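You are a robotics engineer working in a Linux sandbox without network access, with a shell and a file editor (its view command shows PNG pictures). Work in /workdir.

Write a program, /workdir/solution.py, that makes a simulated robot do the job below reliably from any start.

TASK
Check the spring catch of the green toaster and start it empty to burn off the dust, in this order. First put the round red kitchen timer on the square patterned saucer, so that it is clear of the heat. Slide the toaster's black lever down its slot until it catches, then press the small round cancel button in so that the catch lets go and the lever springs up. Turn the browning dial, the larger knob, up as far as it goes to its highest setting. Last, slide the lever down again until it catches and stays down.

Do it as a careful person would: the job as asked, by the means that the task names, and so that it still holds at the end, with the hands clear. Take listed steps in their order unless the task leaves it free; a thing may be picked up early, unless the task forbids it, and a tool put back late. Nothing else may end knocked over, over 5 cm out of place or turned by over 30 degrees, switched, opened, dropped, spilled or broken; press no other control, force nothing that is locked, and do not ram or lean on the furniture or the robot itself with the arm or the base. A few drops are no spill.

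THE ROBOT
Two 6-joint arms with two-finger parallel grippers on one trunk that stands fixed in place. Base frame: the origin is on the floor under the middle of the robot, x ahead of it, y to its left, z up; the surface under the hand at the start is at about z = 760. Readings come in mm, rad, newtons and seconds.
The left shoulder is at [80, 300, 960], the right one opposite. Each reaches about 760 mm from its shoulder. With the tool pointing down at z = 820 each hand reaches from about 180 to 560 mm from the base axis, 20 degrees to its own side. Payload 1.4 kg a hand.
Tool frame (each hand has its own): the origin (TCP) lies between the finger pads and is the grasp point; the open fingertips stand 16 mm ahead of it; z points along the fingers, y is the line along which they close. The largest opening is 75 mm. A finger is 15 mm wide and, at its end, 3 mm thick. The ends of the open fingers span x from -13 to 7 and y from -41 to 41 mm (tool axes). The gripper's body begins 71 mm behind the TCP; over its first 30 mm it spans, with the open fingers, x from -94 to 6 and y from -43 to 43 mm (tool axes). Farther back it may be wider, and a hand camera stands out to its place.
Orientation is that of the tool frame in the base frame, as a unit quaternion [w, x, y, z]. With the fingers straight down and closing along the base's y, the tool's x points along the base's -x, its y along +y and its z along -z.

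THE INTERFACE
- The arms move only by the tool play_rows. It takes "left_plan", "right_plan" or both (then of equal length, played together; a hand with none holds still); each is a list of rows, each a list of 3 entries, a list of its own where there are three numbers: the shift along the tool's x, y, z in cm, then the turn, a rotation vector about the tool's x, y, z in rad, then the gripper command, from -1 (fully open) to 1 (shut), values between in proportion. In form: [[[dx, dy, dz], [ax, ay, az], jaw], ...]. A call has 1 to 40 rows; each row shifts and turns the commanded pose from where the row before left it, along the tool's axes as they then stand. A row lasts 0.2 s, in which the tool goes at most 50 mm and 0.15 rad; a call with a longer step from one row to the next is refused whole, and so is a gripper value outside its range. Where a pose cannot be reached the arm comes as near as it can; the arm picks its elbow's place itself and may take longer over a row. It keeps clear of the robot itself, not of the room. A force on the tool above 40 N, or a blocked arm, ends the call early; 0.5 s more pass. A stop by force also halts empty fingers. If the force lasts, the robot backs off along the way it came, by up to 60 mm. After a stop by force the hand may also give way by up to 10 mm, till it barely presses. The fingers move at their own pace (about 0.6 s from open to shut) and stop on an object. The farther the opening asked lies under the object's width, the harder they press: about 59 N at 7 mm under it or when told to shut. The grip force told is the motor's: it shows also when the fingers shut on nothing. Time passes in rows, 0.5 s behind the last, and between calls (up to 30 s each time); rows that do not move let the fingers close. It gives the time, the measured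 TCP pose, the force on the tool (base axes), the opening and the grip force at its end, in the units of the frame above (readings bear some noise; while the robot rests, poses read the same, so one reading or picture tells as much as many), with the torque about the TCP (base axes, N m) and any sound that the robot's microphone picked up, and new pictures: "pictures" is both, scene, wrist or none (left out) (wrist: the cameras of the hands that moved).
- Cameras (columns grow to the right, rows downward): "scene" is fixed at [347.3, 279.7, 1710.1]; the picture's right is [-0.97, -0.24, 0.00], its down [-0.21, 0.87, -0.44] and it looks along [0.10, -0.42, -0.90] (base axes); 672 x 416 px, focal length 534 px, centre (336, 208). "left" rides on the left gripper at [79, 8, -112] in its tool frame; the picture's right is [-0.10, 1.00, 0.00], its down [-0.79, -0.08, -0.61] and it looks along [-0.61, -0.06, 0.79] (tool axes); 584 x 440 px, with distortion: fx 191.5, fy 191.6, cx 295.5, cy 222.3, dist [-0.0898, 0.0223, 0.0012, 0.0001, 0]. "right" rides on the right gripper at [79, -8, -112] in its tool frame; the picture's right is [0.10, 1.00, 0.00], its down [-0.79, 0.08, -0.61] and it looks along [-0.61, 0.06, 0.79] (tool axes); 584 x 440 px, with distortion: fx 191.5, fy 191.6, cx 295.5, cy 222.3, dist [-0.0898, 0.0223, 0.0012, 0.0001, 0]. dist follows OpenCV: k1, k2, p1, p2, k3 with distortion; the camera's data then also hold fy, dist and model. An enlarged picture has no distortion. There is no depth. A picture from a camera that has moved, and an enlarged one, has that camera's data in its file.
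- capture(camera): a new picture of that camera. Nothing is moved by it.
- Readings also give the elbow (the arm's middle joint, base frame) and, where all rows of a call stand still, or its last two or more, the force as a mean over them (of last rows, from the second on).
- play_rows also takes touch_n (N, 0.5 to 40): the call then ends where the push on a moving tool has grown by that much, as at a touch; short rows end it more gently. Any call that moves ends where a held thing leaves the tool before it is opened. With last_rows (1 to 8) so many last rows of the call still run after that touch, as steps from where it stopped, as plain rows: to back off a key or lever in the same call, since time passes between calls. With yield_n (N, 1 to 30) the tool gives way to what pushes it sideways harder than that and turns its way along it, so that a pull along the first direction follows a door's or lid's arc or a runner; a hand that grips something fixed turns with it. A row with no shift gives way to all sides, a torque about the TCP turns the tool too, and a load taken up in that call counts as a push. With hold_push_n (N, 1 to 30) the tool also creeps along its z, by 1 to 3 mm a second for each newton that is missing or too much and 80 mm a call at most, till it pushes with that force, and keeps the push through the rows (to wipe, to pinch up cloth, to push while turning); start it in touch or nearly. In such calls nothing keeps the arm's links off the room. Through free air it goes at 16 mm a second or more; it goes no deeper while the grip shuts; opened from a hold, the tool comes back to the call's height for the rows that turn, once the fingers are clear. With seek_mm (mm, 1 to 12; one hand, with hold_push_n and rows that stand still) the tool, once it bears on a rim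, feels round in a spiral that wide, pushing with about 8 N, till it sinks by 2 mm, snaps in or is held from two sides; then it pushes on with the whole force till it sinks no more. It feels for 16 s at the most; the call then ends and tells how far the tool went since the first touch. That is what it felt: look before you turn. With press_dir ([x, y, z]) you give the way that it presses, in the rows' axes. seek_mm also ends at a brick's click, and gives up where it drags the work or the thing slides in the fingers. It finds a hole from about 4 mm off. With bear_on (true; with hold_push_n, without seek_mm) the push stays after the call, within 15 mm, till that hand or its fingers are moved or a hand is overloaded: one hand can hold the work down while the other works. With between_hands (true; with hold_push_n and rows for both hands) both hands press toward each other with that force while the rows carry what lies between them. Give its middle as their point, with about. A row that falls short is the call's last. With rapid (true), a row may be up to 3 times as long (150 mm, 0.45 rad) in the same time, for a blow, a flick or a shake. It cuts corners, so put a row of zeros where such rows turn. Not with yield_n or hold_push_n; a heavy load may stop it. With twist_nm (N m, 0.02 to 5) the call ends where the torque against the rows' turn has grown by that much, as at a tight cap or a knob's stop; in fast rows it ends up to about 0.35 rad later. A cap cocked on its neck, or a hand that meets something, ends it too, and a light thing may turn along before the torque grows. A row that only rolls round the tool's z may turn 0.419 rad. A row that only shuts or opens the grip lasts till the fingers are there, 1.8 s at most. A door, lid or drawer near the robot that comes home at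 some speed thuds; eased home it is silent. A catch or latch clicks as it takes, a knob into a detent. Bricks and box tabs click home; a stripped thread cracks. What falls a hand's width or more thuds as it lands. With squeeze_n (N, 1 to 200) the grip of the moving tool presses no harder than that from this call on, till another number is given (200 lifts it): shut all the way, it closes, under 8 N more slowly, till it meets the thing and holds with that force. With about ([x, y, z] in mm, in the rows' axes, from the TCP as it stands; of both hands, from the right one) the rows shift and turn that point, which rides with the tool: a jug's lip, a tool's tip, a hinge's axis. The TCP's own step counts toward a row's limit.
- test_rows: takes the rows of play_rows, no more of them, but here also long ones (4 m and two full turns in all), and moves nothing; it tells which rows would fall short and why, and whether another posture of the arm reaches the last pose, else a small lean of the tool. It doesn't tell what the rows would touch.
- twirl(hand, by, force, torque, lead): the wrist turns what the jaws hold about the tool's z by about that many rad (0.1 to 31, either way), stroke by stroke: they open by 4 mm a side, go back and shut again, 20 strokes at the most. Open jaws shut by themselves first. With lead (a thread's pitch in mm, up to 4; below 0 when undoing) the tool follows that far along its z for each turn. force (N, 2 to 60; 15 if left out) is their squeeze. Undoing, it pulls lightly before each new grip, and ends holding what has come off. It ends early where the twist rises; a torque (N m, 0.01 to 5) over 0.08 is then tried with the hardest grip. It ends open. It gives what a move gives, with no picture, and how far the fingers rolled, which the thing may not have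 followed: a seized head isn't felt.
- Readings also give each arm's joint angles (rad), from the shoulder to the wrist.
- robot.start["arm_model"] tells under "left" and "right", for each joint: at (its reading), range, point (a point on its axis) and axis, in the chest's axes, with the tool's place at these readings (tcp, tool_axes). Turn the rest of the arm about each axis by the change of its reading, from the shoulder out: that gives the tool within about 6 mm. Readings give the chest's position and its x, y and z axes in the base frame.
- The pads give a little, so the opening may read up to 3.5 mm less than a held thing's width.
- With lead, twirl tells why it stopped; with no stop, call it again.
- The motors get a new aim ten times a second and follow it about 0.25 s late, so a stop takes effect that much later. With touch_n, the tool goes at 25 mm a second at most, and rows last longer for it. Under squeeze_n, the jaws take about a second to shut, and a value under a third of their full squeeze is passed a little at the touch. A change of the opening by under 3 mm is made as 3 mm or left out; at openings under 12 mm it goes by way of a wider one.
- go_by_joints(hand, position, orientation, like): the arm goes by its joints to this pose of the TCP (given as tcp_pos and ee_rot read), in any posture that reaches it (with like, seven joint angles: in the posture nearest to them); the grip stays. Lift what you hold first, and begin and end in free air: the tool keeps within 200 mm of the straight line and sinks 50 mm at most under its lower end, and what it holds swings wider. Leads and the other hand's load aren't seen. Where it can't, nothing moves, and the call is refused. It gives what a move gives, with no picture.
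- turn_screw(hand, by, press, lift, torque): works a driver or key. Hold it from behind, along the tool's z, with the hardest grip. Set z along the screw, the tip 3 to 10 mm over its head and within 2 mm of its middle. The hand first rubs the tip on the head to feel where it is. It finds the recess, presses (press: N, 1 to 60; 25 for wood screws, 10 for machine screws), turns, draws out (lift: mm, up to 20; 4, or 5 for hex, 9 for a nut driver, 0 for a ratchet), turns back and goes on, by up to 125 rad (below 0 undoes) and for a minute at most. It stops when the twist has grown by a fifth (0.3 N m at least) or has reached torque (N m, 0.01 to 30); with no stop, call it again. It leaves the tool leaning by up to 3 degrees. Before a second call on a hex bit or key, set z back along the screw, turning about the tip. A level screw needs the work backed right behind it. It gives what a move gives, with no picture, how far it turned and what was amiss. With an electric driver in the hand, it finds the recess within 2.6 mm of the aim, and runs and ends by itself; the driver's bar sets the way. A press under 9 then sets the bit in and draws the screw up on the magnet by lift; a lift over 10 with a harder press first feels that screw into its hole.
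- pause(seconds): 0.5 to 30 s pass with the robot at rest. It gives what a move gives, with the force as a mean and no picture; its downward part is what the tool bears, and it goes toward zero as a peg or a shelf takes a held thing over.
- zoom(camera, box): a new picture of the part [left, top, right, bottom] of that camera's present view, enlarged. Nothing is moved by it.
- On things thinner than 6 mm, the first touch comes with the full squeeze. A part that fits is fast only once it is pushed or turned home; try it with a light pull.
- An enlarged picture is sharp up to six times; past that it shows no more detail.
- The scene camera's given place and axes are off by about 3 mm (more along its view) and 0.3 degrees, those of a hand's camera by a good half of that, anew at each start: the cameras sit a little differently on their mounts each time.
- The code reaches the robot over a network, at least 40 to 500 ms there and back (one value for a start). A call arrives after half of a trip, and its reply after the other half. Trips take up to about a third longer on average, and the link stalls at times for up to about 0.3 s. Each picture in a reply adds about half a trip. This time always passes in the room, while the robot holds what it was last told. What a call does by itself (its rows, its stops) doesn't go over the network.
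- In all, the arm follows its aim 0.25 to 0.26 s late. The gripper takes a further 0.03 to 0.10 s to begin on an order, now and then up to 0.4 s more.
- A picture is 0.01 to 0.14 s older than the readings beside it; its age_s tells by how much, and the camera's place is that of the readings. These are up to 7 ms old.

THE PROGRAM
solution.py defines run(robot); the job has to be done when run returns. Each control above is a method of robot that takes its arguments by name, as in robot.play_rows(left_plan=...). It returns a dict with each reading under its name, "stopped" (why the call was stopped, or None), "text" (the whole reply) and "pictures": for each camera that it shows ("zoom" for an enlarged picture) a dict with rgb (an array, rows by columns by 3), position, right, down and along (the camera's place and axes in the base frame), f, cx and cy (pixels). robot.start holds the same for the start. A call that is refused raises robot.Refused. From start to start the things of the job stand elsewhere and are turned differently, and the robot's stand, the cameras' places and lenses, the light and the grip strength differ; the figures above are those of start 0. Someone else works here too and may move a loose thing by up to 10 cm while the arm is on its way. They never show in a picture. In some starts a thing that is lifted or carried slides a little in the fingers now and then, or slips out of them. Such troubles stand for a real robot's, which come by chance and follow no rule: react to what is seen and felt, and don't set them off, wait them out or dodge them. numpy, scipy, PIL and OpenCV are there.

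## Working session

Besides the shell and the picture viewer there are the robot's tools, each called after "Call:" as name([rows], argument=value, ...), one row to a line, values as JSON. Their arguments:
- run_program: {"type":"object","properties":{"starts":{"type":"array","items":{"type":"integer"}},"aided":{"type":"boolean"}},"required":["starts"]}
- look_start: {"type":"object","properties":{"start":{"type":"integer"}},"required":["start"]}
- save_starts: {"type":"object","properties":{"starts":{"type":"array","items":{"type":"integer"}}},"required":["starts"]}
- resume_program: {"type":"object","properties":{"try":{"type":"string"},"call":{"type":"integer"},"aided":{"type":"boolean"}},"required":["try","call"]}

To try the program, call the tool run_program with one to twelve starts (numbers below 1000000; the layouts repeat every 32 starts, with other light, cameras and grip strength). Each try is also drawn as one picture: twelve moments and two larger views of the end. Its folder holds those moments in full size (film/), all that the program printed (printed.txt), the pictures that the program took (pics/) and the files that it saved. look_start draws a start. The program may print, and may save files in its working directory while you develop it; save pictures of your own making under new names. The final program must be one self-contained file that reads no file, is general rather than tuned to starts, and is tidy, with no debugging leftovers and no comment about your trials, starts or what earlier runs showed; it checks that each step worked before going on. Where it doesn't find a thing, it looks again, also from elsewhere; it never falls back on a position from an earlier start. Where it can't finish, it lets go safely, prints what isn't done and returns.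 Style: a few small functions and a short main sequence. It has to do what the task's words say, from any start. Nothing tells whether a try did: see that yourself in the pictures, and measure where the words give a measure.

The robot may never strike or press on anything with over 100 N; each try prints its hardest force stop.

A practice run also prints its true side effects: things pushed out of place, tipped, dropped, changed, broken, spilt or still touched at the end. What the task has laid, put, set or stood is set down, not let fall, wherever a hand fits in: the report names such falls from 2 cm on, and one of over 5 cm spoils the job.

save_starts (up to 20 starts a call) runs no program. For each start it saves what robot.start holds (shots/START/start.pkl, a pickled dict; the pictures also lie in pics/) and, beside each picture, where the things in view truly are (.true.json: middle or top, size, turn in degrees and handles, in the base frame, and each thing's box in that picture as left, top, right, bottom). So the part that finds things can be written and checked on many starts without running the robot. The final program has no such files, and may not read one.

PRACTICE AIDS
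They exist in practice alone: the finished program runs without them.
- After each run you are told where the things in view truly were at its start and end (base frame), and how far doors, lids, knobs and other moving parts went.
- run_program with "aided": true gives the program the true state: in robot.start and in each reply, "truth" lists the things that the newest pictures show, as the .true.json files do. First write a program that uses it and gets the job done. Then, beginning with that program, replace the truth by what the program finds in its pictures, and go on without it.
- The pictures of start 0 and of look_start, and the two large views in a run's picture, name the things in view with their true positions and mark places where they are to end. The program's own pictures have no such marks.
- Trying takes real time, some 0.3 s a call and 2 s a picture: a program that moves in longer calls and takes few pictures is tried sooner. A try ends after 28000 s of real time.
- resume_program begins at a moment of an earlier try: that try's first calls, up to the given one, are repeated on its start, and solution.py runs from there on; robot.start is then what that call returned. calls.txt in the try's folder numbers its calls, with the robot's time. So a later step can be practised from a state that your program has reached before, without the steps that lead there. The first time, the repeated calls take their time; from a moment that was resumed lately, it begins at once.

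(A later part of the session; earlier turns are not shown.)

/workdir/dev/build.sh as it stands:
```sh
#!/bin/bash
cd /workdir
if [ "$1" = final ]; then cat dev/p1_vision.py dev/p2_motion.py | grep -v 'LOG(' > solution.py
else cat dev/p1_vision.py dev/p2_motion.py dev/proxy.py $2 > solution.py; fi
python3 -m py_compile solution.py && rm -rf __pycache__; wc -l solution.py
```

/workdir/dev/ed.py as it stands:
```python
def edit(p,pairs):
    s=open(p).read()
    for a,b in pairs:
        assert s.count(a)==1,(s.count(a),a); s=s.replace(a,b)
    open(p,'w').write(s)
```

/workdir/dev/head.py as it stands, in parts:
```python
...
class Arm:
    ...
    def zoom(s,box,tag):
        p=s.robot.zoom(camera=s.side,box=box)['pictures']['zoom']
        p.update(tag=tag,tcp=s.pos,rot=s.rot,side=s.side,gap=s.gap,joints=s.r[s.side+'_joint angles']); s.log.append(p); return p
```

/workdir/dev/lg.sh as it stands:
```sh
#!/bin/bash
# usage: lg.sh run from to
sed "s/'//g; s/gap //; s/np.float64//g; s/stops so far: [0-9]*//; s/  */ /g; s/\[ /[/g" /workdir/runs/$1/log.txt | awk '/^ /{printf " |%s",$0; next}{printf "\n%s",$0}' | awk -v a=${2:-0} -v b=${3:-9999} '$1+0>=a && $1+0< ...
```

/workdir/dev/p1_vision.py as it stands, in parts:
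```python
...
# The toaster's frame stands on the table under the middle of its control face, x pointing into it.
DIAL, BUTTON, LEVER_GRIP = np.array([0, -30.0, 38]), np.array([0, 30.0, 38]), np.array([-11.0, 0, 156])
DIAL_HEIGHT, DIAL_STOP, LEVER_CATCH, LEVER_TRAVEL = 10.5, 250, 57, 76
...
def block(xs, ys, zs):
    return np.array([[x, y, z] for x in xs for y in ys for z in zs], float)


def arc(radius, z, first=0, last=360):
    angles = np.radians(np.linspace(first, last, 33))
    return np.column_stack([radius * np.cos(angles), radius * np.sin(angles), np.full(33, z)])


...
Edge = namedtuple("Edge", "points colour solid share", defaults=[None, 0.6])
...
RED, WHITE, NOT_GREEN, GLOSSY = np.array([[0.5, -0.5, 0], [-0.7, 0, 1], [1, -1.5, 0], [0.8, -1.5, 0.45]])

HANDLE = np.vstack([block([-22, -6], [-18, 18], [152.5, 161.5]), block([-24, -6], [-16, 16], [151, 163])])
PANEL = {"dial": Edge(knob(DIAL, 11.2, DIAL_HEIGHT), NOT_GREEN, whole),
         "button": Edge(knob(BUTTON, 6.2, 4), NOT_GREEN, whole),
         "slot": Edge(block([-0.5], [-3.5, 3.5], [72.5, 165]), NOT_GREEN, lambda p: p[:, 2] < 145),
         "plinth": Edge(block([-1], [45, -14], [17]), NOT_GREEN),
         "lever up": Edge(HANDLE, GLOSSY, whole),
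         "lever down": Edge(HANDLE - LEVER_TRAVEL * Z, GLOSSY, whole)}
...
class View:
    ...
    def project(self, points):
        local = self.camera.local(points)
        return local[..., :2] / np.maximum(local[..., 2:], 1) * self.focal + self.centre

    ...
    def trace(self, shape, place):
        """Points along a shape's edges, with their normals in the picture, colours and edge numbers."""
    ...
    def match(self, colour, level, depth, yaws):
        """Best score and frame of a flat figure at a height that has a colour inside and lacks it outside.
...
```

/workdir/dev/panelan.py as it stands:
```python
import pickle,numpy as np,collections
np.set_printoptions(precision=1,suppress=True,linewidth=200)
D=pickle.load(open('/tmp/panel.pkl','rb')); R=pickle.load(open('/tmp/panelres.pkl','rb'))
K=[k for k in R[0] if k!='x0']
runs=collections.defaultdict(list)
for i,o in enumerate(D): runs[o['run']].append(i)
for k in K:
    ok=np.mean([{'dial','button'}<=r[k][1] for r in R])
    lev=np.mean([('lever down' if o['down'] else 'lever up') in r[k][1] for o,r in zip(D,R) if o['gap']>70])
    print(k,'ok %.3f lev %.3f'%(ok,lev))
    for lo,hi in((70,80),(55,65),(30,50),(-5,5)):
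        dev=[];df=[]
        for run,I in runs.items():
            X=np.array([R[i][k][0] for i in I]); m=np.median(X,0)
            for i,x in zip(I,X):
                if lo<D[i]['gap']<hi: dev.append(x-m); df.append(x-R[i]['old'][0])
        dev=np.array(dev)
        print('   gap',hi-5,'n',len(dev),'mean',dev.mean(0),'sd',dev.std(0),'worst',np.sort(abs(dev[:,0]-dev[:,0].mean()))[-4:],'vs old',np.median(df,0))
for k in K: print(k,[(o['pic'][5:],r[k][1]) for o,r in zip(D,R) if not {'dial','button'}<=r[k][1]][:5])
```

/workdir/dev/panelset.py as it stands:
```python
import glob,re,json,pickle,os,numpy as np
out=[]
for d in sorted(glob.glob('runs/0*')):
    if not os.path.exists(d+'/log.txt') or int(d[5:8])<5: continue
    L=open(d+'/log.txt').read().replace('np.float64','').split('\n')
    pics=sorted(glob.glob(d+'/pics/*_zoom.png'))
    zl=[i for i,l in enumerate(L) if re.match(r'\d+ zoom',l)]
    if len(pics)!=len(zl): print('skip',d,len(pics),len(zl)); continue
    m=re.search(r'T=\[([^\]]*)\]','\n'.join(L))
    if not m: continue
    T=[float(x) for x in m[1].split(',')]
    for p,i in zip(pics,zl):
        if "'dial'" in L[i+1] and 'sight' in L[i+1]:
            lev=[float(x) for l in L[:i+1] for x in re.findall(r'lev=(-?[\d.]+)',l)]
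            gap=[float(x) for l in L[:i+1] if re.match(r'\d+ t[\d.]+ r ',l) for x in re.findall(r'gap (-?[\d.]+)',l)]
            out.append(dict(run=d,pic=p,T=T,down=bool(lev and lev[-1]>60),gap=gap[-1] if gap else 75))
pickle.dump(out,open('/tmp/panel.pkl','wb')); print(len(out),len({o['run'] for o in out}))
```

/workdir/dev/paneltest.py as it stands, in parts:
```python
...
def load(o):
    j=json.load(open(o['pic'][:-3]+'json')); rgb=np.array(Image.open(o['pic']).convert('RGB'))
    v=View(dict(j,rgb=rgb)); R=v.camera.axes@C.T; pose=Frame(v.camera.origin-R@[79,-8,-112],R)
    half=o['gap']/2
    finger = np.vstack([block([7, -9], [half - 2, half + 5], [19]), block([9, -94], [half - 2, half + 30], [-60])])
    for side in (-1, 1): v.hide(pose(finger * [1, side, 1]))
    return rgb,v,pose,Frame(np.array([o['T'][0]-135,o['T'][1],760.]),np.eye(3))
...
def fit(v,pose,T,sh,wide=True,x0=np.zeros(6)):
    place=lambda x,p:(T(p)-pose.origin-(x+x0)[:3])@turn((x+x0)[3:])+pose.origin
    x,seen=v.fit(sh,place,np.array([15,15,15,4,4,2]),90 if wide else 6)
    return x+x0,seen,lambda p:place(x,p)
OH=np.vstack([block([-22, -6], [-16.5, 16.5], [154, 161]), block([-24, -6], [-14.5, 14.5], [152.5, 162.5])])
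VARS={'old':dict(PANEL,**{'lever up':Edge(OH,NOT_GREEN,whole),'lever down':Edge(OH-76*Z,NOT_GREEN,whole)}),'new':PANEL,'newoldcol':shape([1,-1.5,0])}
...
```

View /workdir/runs/029_start140/film.png

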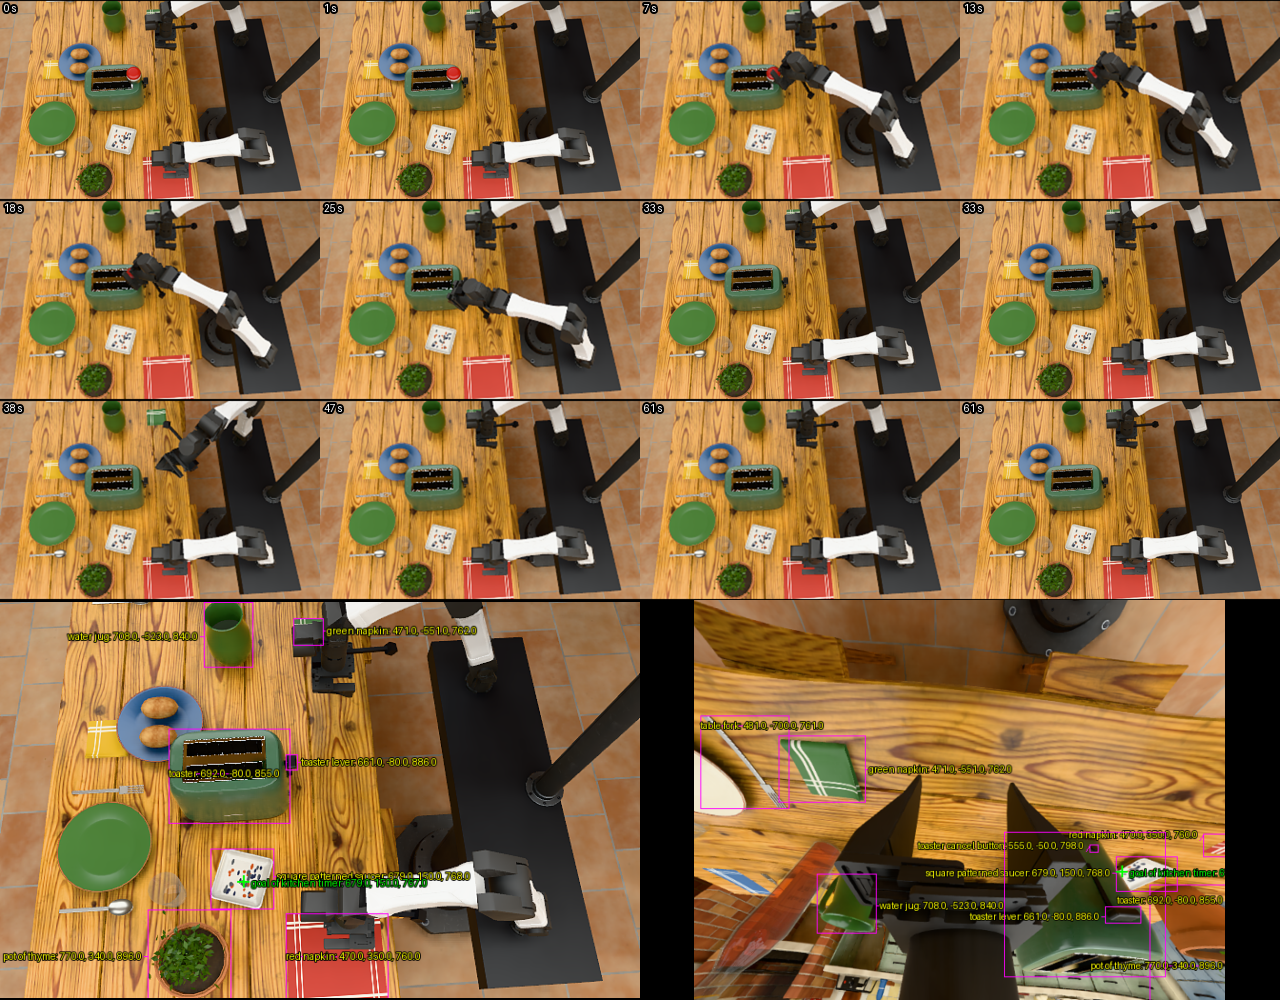

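```bash
cd /workdir; cat > solution.py <<'E'
from PIL import Image
def run(robot):
    print(robot.start["text"][:900])
    for n,(c,b) in enumerate([("left",[165,50,425,300]),("scene",[200,110,380,230]),("right",[300,150,584,440])]):
        r=robot.zoom(camera=c,box=b)
        Image.fromarray(r["pictures"]["zoom"]["rgb"]).save(f"j{n}.png")
E
grep -n '^23 ' runs/029_start140/log.txt | cut -c1-600; dev/lg.sh 029_start145 14 40 260
```

```text
49:23 t25.2 l 11 [ 597.4   54.7 1040.1] F [ 0.4 -1.4 -0.1] gap 25.5 e74 tim=[-64.0, 248.0, 89.0] tilt=15 heard: thud, thud, thud stopped in row 6 (left hand): the held thing left the tool; the commanded pose is now the measured one stopped in row 6 (left hand): the held thing left the tool; the commanded pose is now the measured one
14 t12.2 l 1 [637.7 -122.3 977. ] F [8.7 -5.6 -1.6] 75.0 e56  | lead [-3.5 -2.6 4.7 0.2 -0.7 -0.3]
15 t13.4 l 3 [649.3 -133.4 990.7] F [-13. 11.4 -0.4] 75.0 e45  | lead [-0.3 -3.7 -5.4 -0.1 0.4 -0.3]
16 t14.5 l 2 [653.3 -131.6 976.1] F [-11.8 9.1 -0.2] 75.0 e44  | lead [-1.4 -3.9 -5.4 0. 0.3 -0.3]
17 t15.7 l 1 [653.7 -132.8 978.8] F [1.8 -0.5 1.1] 61.1 e43 tim=[643.0, -131.0, 967.0]  | lead [-1.4 -3.2 -6.5 0. 0.7 -0.1] | held [30. -0. 4.6] 61.1
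18 t17.3 l 5 [650.3 -133.4 980.2] F [1.9 -0.9 -2.9] 61.1 e45 tim=[640.0, -130.0, 967.0]  | lead [-5.4 1. 16.5 -0.2 -3.9 -0.1]
19 t18.9 l 5 [646.9 -135.4 1018.2] F [4. -2.8 -2.4] 62.0 e46 tim=[639.0, -133.0, 968.0] tilt=1  | lead [-1. 4.3 17.5 -0.2 -4.4 -0.1]
20 t19.7 l 11 [647.6 -133.9 1031.1] F [3.1 -2.7 0.5] 37.2 e47 tim=[639.0, -133.0, 967.0] tilt=2 stopped in row 1 (left hand): the held thing left the tool; the commanded pose is now the measured one stopped in row 1 (left hand): the held thing left the tool; t
21 t20.7 l 1 [647.3 -134.3 1030.2] F [-6.8 6. -0.8] 75.0 e47  | lead [0.3 0.8 0.1 0.1 -0.2 -0. ]
22 t21.5 l 1 [647.3 -134.2 1030.3] F [-6.3 5. -0.7] 75.0 e47  | lead [0.5 0.7 0.4 0.1 -0.1 -0. ]
23 t23.1 l 5 [593. -94.3 1021.8] F [8.3 -6.2 -1. ] 75.0 e80  | lead [-3.6 2. 10.5 -0.1 -1.5 -0.2]
24 t24.1 l 2 [591. -94.2 1036.3] F [5.6 -4.1 -0.7] 75.0 e80  | lead [-4.2 2.4 11.1 -0.2 -1.7 -0.2]
25 t28.5 l 19 [407.7 311.2 914.9] F [-8.3 -0.5 -1.7] 75.0 e86  | lead [-8.9 -7.3 -20.1 0.2 -0.1 0.3]
26 t29.5 l 2 [400.8 308.4 887.7] F [1.4 1.7 1.1] 75.0 e91  | lead [-12.3 -14.6 -22.7 0.4 0.2 0.4]
27 capture scene  | timer 0.92 [630. -130. 1002.]
28 capture scene  | saucer 0.92 [700. 102. 776.]
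29 t34.2 l 18 [564.7 -88.7 965.3] F [-6.4 5.9 0. ] 75.0 e90  | lead [-5.6 -6.5 4. 0.2 -0.9 0.4]
30 t35.2 l 2 [569.6 -89.2 978.3] F [-0.5 -0.2 -3.7] 75.0 e87  | lead [-4.4 1.8 16.9 -0.2 -2.2 -0. ]
31 t36.0 l 1 [573.9 -83.6 1003.5] F [1.2 -1.5 -3.6] 75.0 e87  | lead [-4. 3.4 13. -0.3 -1.3 -0.1]
32 zoom left  | sight [-2.9 -3.9 0.3 0.4 -0.5 -0.1] {scale bottom: 100, scale top: 100, left: 91, right: 95} | total [-20.9 2.5 1.8] [-4.9 4.3 -0.2]
33 t37.5 l 2 [609.7 -99. 1007.2] F [-1.8 0.3 0.8] 75.0 e72  | lead [0.5 -2.1 -0.5 -0.1 0.5 -0.1]
34 t38.3 l 1 [613. -101.5 981.8] F [-9.6 5.1 -0.1] 75.0 e71  | lead [-1.9 -3.4 1.6 -0.1 -0.2 -0.3]
35 t39.1 l 1 [612.4 -103.2 984.3] F [-1.4 -0.1 0.2] 75.0 e71  | lead [-2.9 -3.5 3.2 -0. -0.4 -0.4]
36 zoom left  | sight [2.1 1. -0.3 -0.1 0.1 0.3] {scale bottom: 97, scale top: 71, left: 80, right: 96} | total [-18.8 3.5 1.5] [-5.1 4.4 0.1] | pick -36.36 12
37 t40.5 l 3 [635.3 -120.3 983.9] F [-12.6 9.8 0.1] 75.0 e57  | lead [-2.1 -4.8 0.4 0.5 -0.2 -0.2]
38 t41.5 l 1 [635.9 -124.4 980.9] F [-9. 6. -0.9] 75.0 e56  | lead [-3.9 -4.7 0.6 0.2 0.1 -0.1]
39 t42.2 l 1 [634.8 -123.9 979.1] F [-3.4 3.2 -0.7] 75.0 e56  | lead [-5. -4.4 0.5 -0.1 -0.2 0. ]
40 t43.4 l 3 [647.1 -132.9 978.2] F [1.8 -1. -0.2] 75.0 e46  | lead [-3.8 -5.8 -1.1 -0.3 -0.2 0.2]
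```

Call:
resume_program(try="029_start140", call=22)

```text
start 140: the program ran to its end; ended at 24 s after 3 calls; force stops 0; side effects: timer is still touched; timer/top is still touched; picture: runs/030_start140/film.png
truly, at the start (base frame, mm): kitchen timer middle [593.0, -80.0, 967.0], turned 91.0 degrees; square patterned saucer middle [679.0, 150.0, 768.0], turned 73.0 degrees; toaster lever middle [661.0, -80.0, 886.0], slid to -0.0 (shut 0.0, open 76.0); toaster cancel button middle [555.0, -50.0, 798.0], slid to -0.0 (shut 0.0, open 2.0); toaster browning dial middle [552.0, -110.0, 798.0], turned to 100.0 degrees (shut 0.0, open 250.0); red napkin middle [470.0, 350.0, 760.0], its own corners [[580.0, 240.0, 760.0], [580.0, 460.0, 760.0], [360.0, 460.0, 760.0], [360.0, 240.0, 760.0]], 100% lying open; green napkin middle [471.0, -551.0, 762.0], its own corners [[524.0, -605.0, 760.0], [525.0, -604.0, 761.0], [524.0, -603.0, 761.0], [521.0, -605.0, 762.0]], 26% lying open; dial middle [592.0, -81.0, 997.0], turned to 0.0 degrees (shut 0.0, open 355.0); toaster middle [692.0, -80.0, 855.0], turned -90.0 degrees; water jug middle [708.0, -523.0, 840.0], turned -70.0 degrees; pot of thyme middle [770.0, 340.0, 896.0], turned 77.0 degrees; table fork middle [481.0, -700.0, 761.0], turned 0.0 degrees
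truly, at the end (base frame, mm): kitchen timer middle [592.0, -78.0, 1006.0], turned 91.0 degrees; square patterned saucer middle [679.0, 150.0, 768.0], turned 73.0 degrees; toaster lever middle [661.0, -80.0, 886.0], slid to -0.0 (shut 0.0, open 76.0); toaster cancel button middle [555.0, -50.0, 798.0], slid to -0.0 (shut 0.0, open 2.0); toaster browning dial middle [552.0, -110.0, 798.0], turned to 100.0 degrees (shut 0.0, open 250.0); dial middle [589.0, -77.0, 1037.0], turned to 0.0 degrees (shut 0.0, open 355.0); toaster middle [692.0, -80.0, 855.0], turned -90.0 degrees; green napkin middle [471.0, -551.0, 762.0], its own corners [[524.0, -605.0, 760.0], [525.0, -604.0, 761.0], [524.0, -603.0, 761.0], [521.0, -605.0, 762.0]], 26% lying open; water jug middle [708.0, -523.0, 840.0], turned -70.0 degrees; bread roll middle [890.0, -235.0, 788.0]; tumbler middle [840.0, 180.0, 806.0], turned -38.0 degrees; table fork middle [481.0, -700.0, 761.0], turned 0.0 degrees; earthenware plate middle [890.0, -280.0, 770.0], turned 149.0 degrees
truly, parts that move: toaster lever slides from 0 (shut) to 76 (open) mm: -0 at the start, -0 to -0 on the way, -0 at the end; toaster cancel button slides from 0 (shut) to 2 (open) mm: -0 at the start, -0 to -0 on the way, -0 at the end; toaster browning dial turns from 0 (shut) to 250 (open) degrees: 100 at the start, 100 to 100 on the way, 100 at the end; dial turns from 0 (shut) to 355 (open) degrees: 0 at the start, 0 to 0 on the way, 0 at the end
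clock: 23.0
left_tcp_pos: [590.1, -73.4, 1022.6]
left_ee_rot: [0.475, 0.254, 0.826, -0.164]
left_contact_force: [-2.3, 1.3, -5.1]
left_ft_torque: [-0.01, -0.01, 0.02]
left_finger_gap: 61.5
left_grasp_force: 32.0
left_joint angles: [0.607, 0.813, 0.0, 0.843, 0.429, 1.55, 0.023]
left_elbow: [234.0, 178.9, 1140.9]
right_tcp_pos: [396.9, -299.8, 884.5]
right_ee_rot: [0.0, -0.005, 1.0, -0.004]
right_contact_force: [0.4, 0.1, 0.4]
right_ft_torque: [0.0, 0.03, 0.01]
right_finger_gap: 75.1
right_grasp_force: 0.0
right_joint angles: [0.005, 0.468, 0.0, 1.628, 1.045, 1.578, -0.003]
right_elbow: [199.1, -299.1, 1196.0]
left joints allow a turn about the tool's z of: [2.094, -1.92]
chest position: [0.0, -0.0, 960.0]
chest axes: [[1.0, 0.0, -0.0001], [0.0, 1.0, 0.0], [0.0001, 0.0, 1.0]]
```

```bash
cd /workdir; python3 -c "
from PIL import Image
ims=[Image.open(f'runs/030_start140/j{n}.png') for n in range(3)]
W=sum(i.size[0] for i in ims);H=max(i.size[1] for i in ims)
o=Image.new('RGB',(W,H));x=0
for i in ims:o.paste(i,(x,0));x+=i.size[0]
o.save('/tmp/o.png')"; grep -l 'left the tool' runs/*/log.txt
```

```text
runs/013_start39/log.txt
runs/021_start61/log.txt
runs/022_start35/log.txt
runs/022_start61/log.txt
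runs/024_start71/log.txt
runs/029_start140/log.txt
runs/029_start145/log.txt
```

View /tmp/o.png

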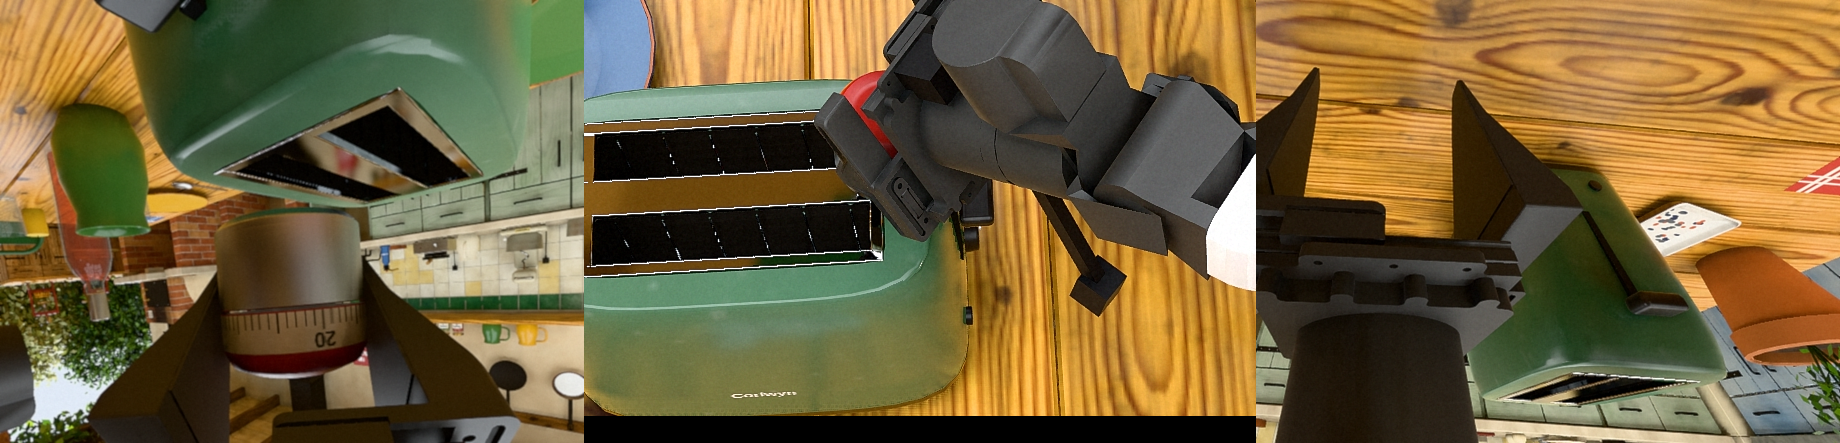

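```bash
cd /workdir; python3 dev/panelset.py; python3 - <<'E'
import re,glob,collections,numpy as np
for pre in ('025','029'):
    C=collections.defaultdict(list)
    for d in sorted(glob.glob(f'runs/{pre}*')):
        L=open(d+'/log.txt').read().split('\n'); gap=75; lev=0; k=0
        pics=sorted(glob.glob(d+'/pics/*_zoom.png'))
        for i,l in enumerate(L):
            m=re.search(r'lev=(-?[\d.]+)',l)
            if m: lev=float(m[1])
            if re.match(r'\d+ t[\d.]+ r ',l): gap=float(re.search(r'gap (-?[\d.]+)',l)[1])
            if re.match(r'\d+ zoom',l):
                if "'lever up'" in L[i+1]:
                    n='lever down' if lev>60 else 'lever up'
                    C[(round(gap/20),n)].append((int(re.search("'%s': (\\d+)"%n,L[i+1])[1]),pics[k][9:].replace('/pics','').replace('_zoom.png','')))
                k+=1
    for key,v in sorted(C.items()): print(pre,key,len(v),'median',np.median([x[0] for x in v]),sorted(v)[:4])
E
```

```text
1145 71
025 (0, 'lever down') 12 median 85.0 [(79, 'start133/086'), (80, 'start128/070'), (81, 'start137/088'), (84, 'start132/127')]
025 (2, 'lever up') 82 median 0.0 [(0, 'start128/088'), (0, 'start128/092'), (0, 'start128/104'), (0, 'start128/114')]
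025 (3, 'lever up') 25 median 100.0 [(89, 'start132/044'), (93, 'start135/160'), (98, 'start130/049'), (98, 'start132/095')]
025 (4, 'lever down') 24 median 91.0 [(91, 'start128/066'), (91, 'start128/181'), (91, 'start129/187'), (91, 'start130/077')]
025 (4, 'lever up') 49 median 90.0 [(90, 'start128/036'), (90, 'start128/038'), (90, 'start128/154'), (90, 'start129/046')]
029 (0, 'lever down') 11 median 65.0 [(57, 'start147/077'), (61, 'start148/087'), (62, 'start149/088'), (64, 'start141/077')]
029 (2, 'lever up') 76 median 0.0 [(0, 'start132/104'), (0, 'start132/111'), (0, 'start132/126'), (0, 'start132/138')]
029 (3, 'lever up') 22 median 92.0 [(90, 'start132/049'), (90, 'start141/046'), (90, 'start142/047'), (90, 'start149/055')]
029 (4, 'lever down') 22 median 94.0 [(90, 'start145/224'), (92, 'start142/076'), (92, 'start143/180'), (92, 'start145/104')]
029 (4, 'lever up') 44 median 91.0 [(89, 'start143/154'), (90, 'start144/045'), (91, 'start132/047'), (91, 'start132/176')]
```

```bash
cd /workdir; cat > dev/overlay.py <<'E'
import sys; sys.path.insert(0,'dev')
from paneltest import *
D={o['pic']:o for o in pickle.load(open('/tmp/panel.pkl','rb'))}
outs=[]
for n in sys.argv[1:]:
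    r,k=n.split('/'); o=D[f'runs/{r}/pics/{k}_zoom.png']
    rgb,v,pose,T=load(o)
    x0=fit(v,pose,T,PANEL)[0]
    for name,sh in (('old',VARS['old']),('nolever',{k:PANEL[k] for k in('dial','button','slot','plinth')}),('new',PANEL)):
        x,seen,pl=fit(v,pose,T,sh,False,x0); print(n,name,x)
    im=cv2.resize(np.clip(rgb*1.7,0,255).astype(np.uint8),None,fx=2,fy=2)
    for p in v.project(pl(v.trace(PANEL,pl)[0])): cv2.circle(im,tuple(((p+.5)*2).astype(int)),1,(255,0,255),-1)
    outs.append(im[:,200:900])
Image.fromarray(np.hstack(outs)).save('/tmp/o.png')
E
python3 dev/overlay.py 029_start147/077 029_start149/088
```

```text
029_start147/077 old [  5.9 -13.1 -17.    0.6  -0.5  -1.6]
029_start147/077 nolever [  5.3 -12.9 -17.    0.5  -0.8  -1.7]
029_start147/077 new [  3.3 -13.9 -17.6   0.5  -1.9  -0. ]
029_start149/088 old [-0.5 -5.4 -6.9  0.  -2.2 -1.9]
029_start149/088 nolever [-1.2 -5.4 -7.6 -0.1 -3.2 -1.7]
029_start149/088 new [-4.2 -5.8 -9.  -0.3 -5.4 -0.5]
```

View /tmp/o.png

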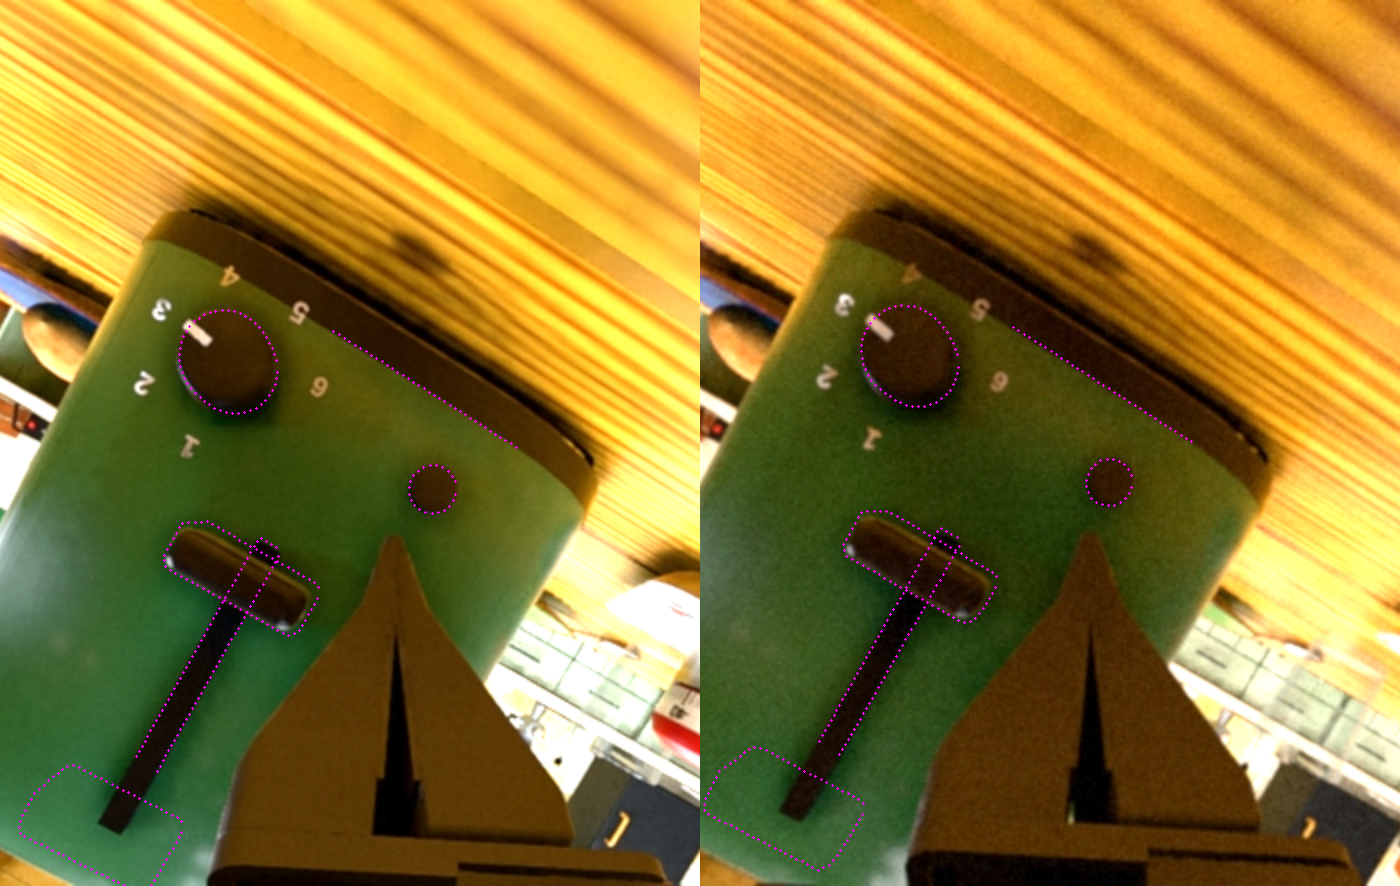

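```bash
cd /workdir; python3 - <<'E'
import re
s=open('dev/paneltest.py').read()
s=re.sub(r"VARS=\{'old'.*\n","""def rb(r,xr=-6,zb=151):
    ways=[w/np.linalg.norm(w) for w in block(*[[-1,0,1]]*3) if w.any()]
    H=np.vstack([block([-24+r,xr-r],[r-18,18-r],[zb+r,163-r])+r*w for w in ways])
    return dict(PANEL,**{'lever up':Edge(H,GLOSSY,whole),'lever down':Edge(H-76*Z,GLOSSY,whole)})
VARS={'old':dict(PANEL,**{'lever up':Edge(OH,NOT_GREEN,whole),'lever down':Edge(OH-76*Z,NOT_GREEN,whole)}),'nolever':{k:PANEL[k] for k in('dial','button','slot','plinth')},'new':PANEL,'r3':rb(3),'r4':rb(4),'r5':rb(5)}
""",s)
open('dev/paneltest.py','w').write(s)
E
time OMP_NUM_THREADS=1 OPENBLAS_NUM_THREADS=1 python3 dev/paneltest.py; python3 dev/panelan.py | grep -v 'gap 45' | head -24 | cut -c1-200
```

```text
old ok 0.997 lev 0.998
   gap 75 n 451 mean [-3.9 -0.7 -2.   0.  -0.8  0.5] sd [3.1 2.  2.8 0.3 1.1 0.5] worst [ 8.9  9.4  9.8 10.6] vs old [0. 0. 0. 0. 0. 0.]
   gap 60 n 175 mean [1.3 1.4 0.4 0.1 1.2 0.3] sd [3.6 1.2 1.1 0.3 1.1 0.5] worst [10.4 11.4 11.6 13.4] vs old [0. 0. 0. 0. 0. 0.]
   gap 0 n 125 mean [ 3.2 -0.8  0.3 -0.4  0.  -0.2] sd [2.6 2.4 2.4 0.3 1.4 0.6] worst [4.4 4.4 5.3 5.6] vs old [0. 0. 0. 0. 0. 0.]
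nolever ok 0.997 lev 0.000
   gap 75 n 451 mean [-1.8 -0.8 -1.8  0.  -0.4  0.6] sd [2.1 1.9 2.5 0.2 0.8 0.4] worst [ 7.8  8.1  9.9 11.9] vs old [ 1.8  0.1  0.2 -0.   0.5  0. ]
   gap 60 n 175 mean [0.1 1.2 1.8 0.1 1.  0.3] sd [1.  1.1 1.2 0.2 0.5 0.4] worst [2.3 2.7 2.7 3.6] vs old [-3.3 -0.2  1.6  0.1 -0.4  0. ]
   gap 0 n 125 mean [ 4.4 -0.5 -0.3 -0.5 -0.7 -0.7] sd [2.4 2.2 2.  0.3 0.8 0.5] worst [4.4 4.5 4.6 5. ] vs old [-0.2  0.5 -0.6 -0.1 -0.7 -0.6]
new ok 0.997 lev 0.998
   gap 75 n 451 mean [-4.4 -1.4 -4.3  0.1 -1.7  0.5] sd [4.3 2.4 3.6 0.4 1.3 0.5] worst [10.6 10.7 10.8 11.7] vs old [-0.8 -1.1 -2.8  0.  -1.7  0.7]
   gap 60 n 175 mean [-0.7  1.3  0.7  0.1  0.4  0. ] sd [1.2 1.2 0.9 0.3 0.5 0.4] worst [3.4 3.7 4.2 4.2] vs old [-5.7 -0.7 -0.3  0.1 -1.7  0.4]
   gap 0 n 125 mean [ 5.3 -1.1  0.4 -0.5  0.1  0.2] sd [3.5 2.4 2.2 0.4 1.6 0.6] worst [5.7 5.8 5.9 6. ] vs old [-1.  -0.8 -0.7 -0.1 -0.8  1.1]
r3 ok 0.997 lev 0.998
   gap 75 n 451 mean [-3.6 -1.3 -4.5  0.  -1.3  0.8] sd [2.4 2.2 3.8 0.3 1.  0.5] worst [ 8.5 10.2 10.8 12.6] vs old [-1.4 -0.9 -3.7 -0.  -1.4  0.6]
   gap 60 n 175 mean [-0.   1.5  1.2  0.1  1.2  0.1] sd [1.  1.2 1.2 0.3 0.7 0.5] worst [3.  3.  3.2 3.6] vs old [-4.1 -0.5  0.   0.1 -1.1  0.3]
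   gap 0 n 125 mean [ 5.6 -0.7 -0.2 -0.6 -0.5 -0.2] sd [3.4 2.3 2.4 0.4 1.9 0.7] worst [5.9 5.9 5.9 6.4] vs old [ 0.3 -0.3 -1.7 -0.2 -1.9  0.4]
r4 ok 0.997 lev 0.998
   gap 75 n 451 mean [-2.9 -1.2 -3.9  0.  -1.   0.9] sd [2.4 2.3 3.8 0.3 1.1 0.5] worst [ 9.   9.5 12.1 12.2] vs old [ 0.2 -0.6 -2.9 -0.  -0.9  0.5]
   gap 60 n 175 mean [0.4 1.5 1.5 0.1 1.4 0.2] sd [1.1 1.2 1.3 0.3 0.7 0.5] worst [3.1 3.1 3.4 3.5] vs old [-2.8 -0.3  0.1  0.1 -0.7  0.2]
   gap 0 n 125 mean [ 5.2 -0.5 -0.2 -0.6 -0.9 -0.5] sd [3.2 2.3 2.6 0.4 1.9 0.6] worst [5.9 5.9 5.9 5.9] vs old [ 0.8 -0.  -1.9 -0.3 -2.  -0.1]
r5 ok 0.997 lev 0.998
   gap 75 n 451 mean [-2.3 -1.1 -3.1  0.  -0.8  0.9] sd [2.6 2.2 3.7 0.3 1.2 0.5] worst [ 9.1  9.3 12.5 12.6] vs old [ 2.  -0.2 -1.7 -0.  -0.   0.2]
   gap 60 n 175 mean [1.3 1.5 1.5 0.1 1.5 0.3] sd [1.5 1.2 1.4 0.3 0.7 0.5] worst [3.1 3.4 3.5 3.8] vs old [-0.7 -0.1  0.4  0.  -0.   0. ]
   gap 0 n 125 mean [ 4.4 -0.5 -0.6 -0.6 -1.5 -0.8] sd [2.9 2.2 2.5 0.4 1.7 0.7] worst [5.4 5.4 5.4 5.5] vs old [ 1.5  0.3 -1.9 -0.3 -2.  -0.6]
real	2m33.903s
user	4m49.411s
sys	0m8.880s
```

```bash
cd /workdir; python3 - <<'E'
import sys; sys.path.insert(0,'dev')
from ed import edit
edit('dev/p1_vision.py',[
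("HANDLE = np.vstack([block([-22, -6], [-18, 18], [152.5, 161.5]), block([-24, -6], [-16, 16], [151, 163])])",
 "HANDLE = rounded(block([-21, -9], [-15, 15], [154, 160]), 3)"),
("np.array([-11.0, 0, 156])","np.array([-9.0, 0, 156])"),
("def arc(radius,",'''def rounded(corners, radius):
    return np.vstack([corners + radius * way / np.linalg.norm(way) for way in block(*[[-1, 0, 1]] * 3) if way.any()])


def arc(radius,''')])
E
dev/build.sh dev
```

```text
657 solution.py
```

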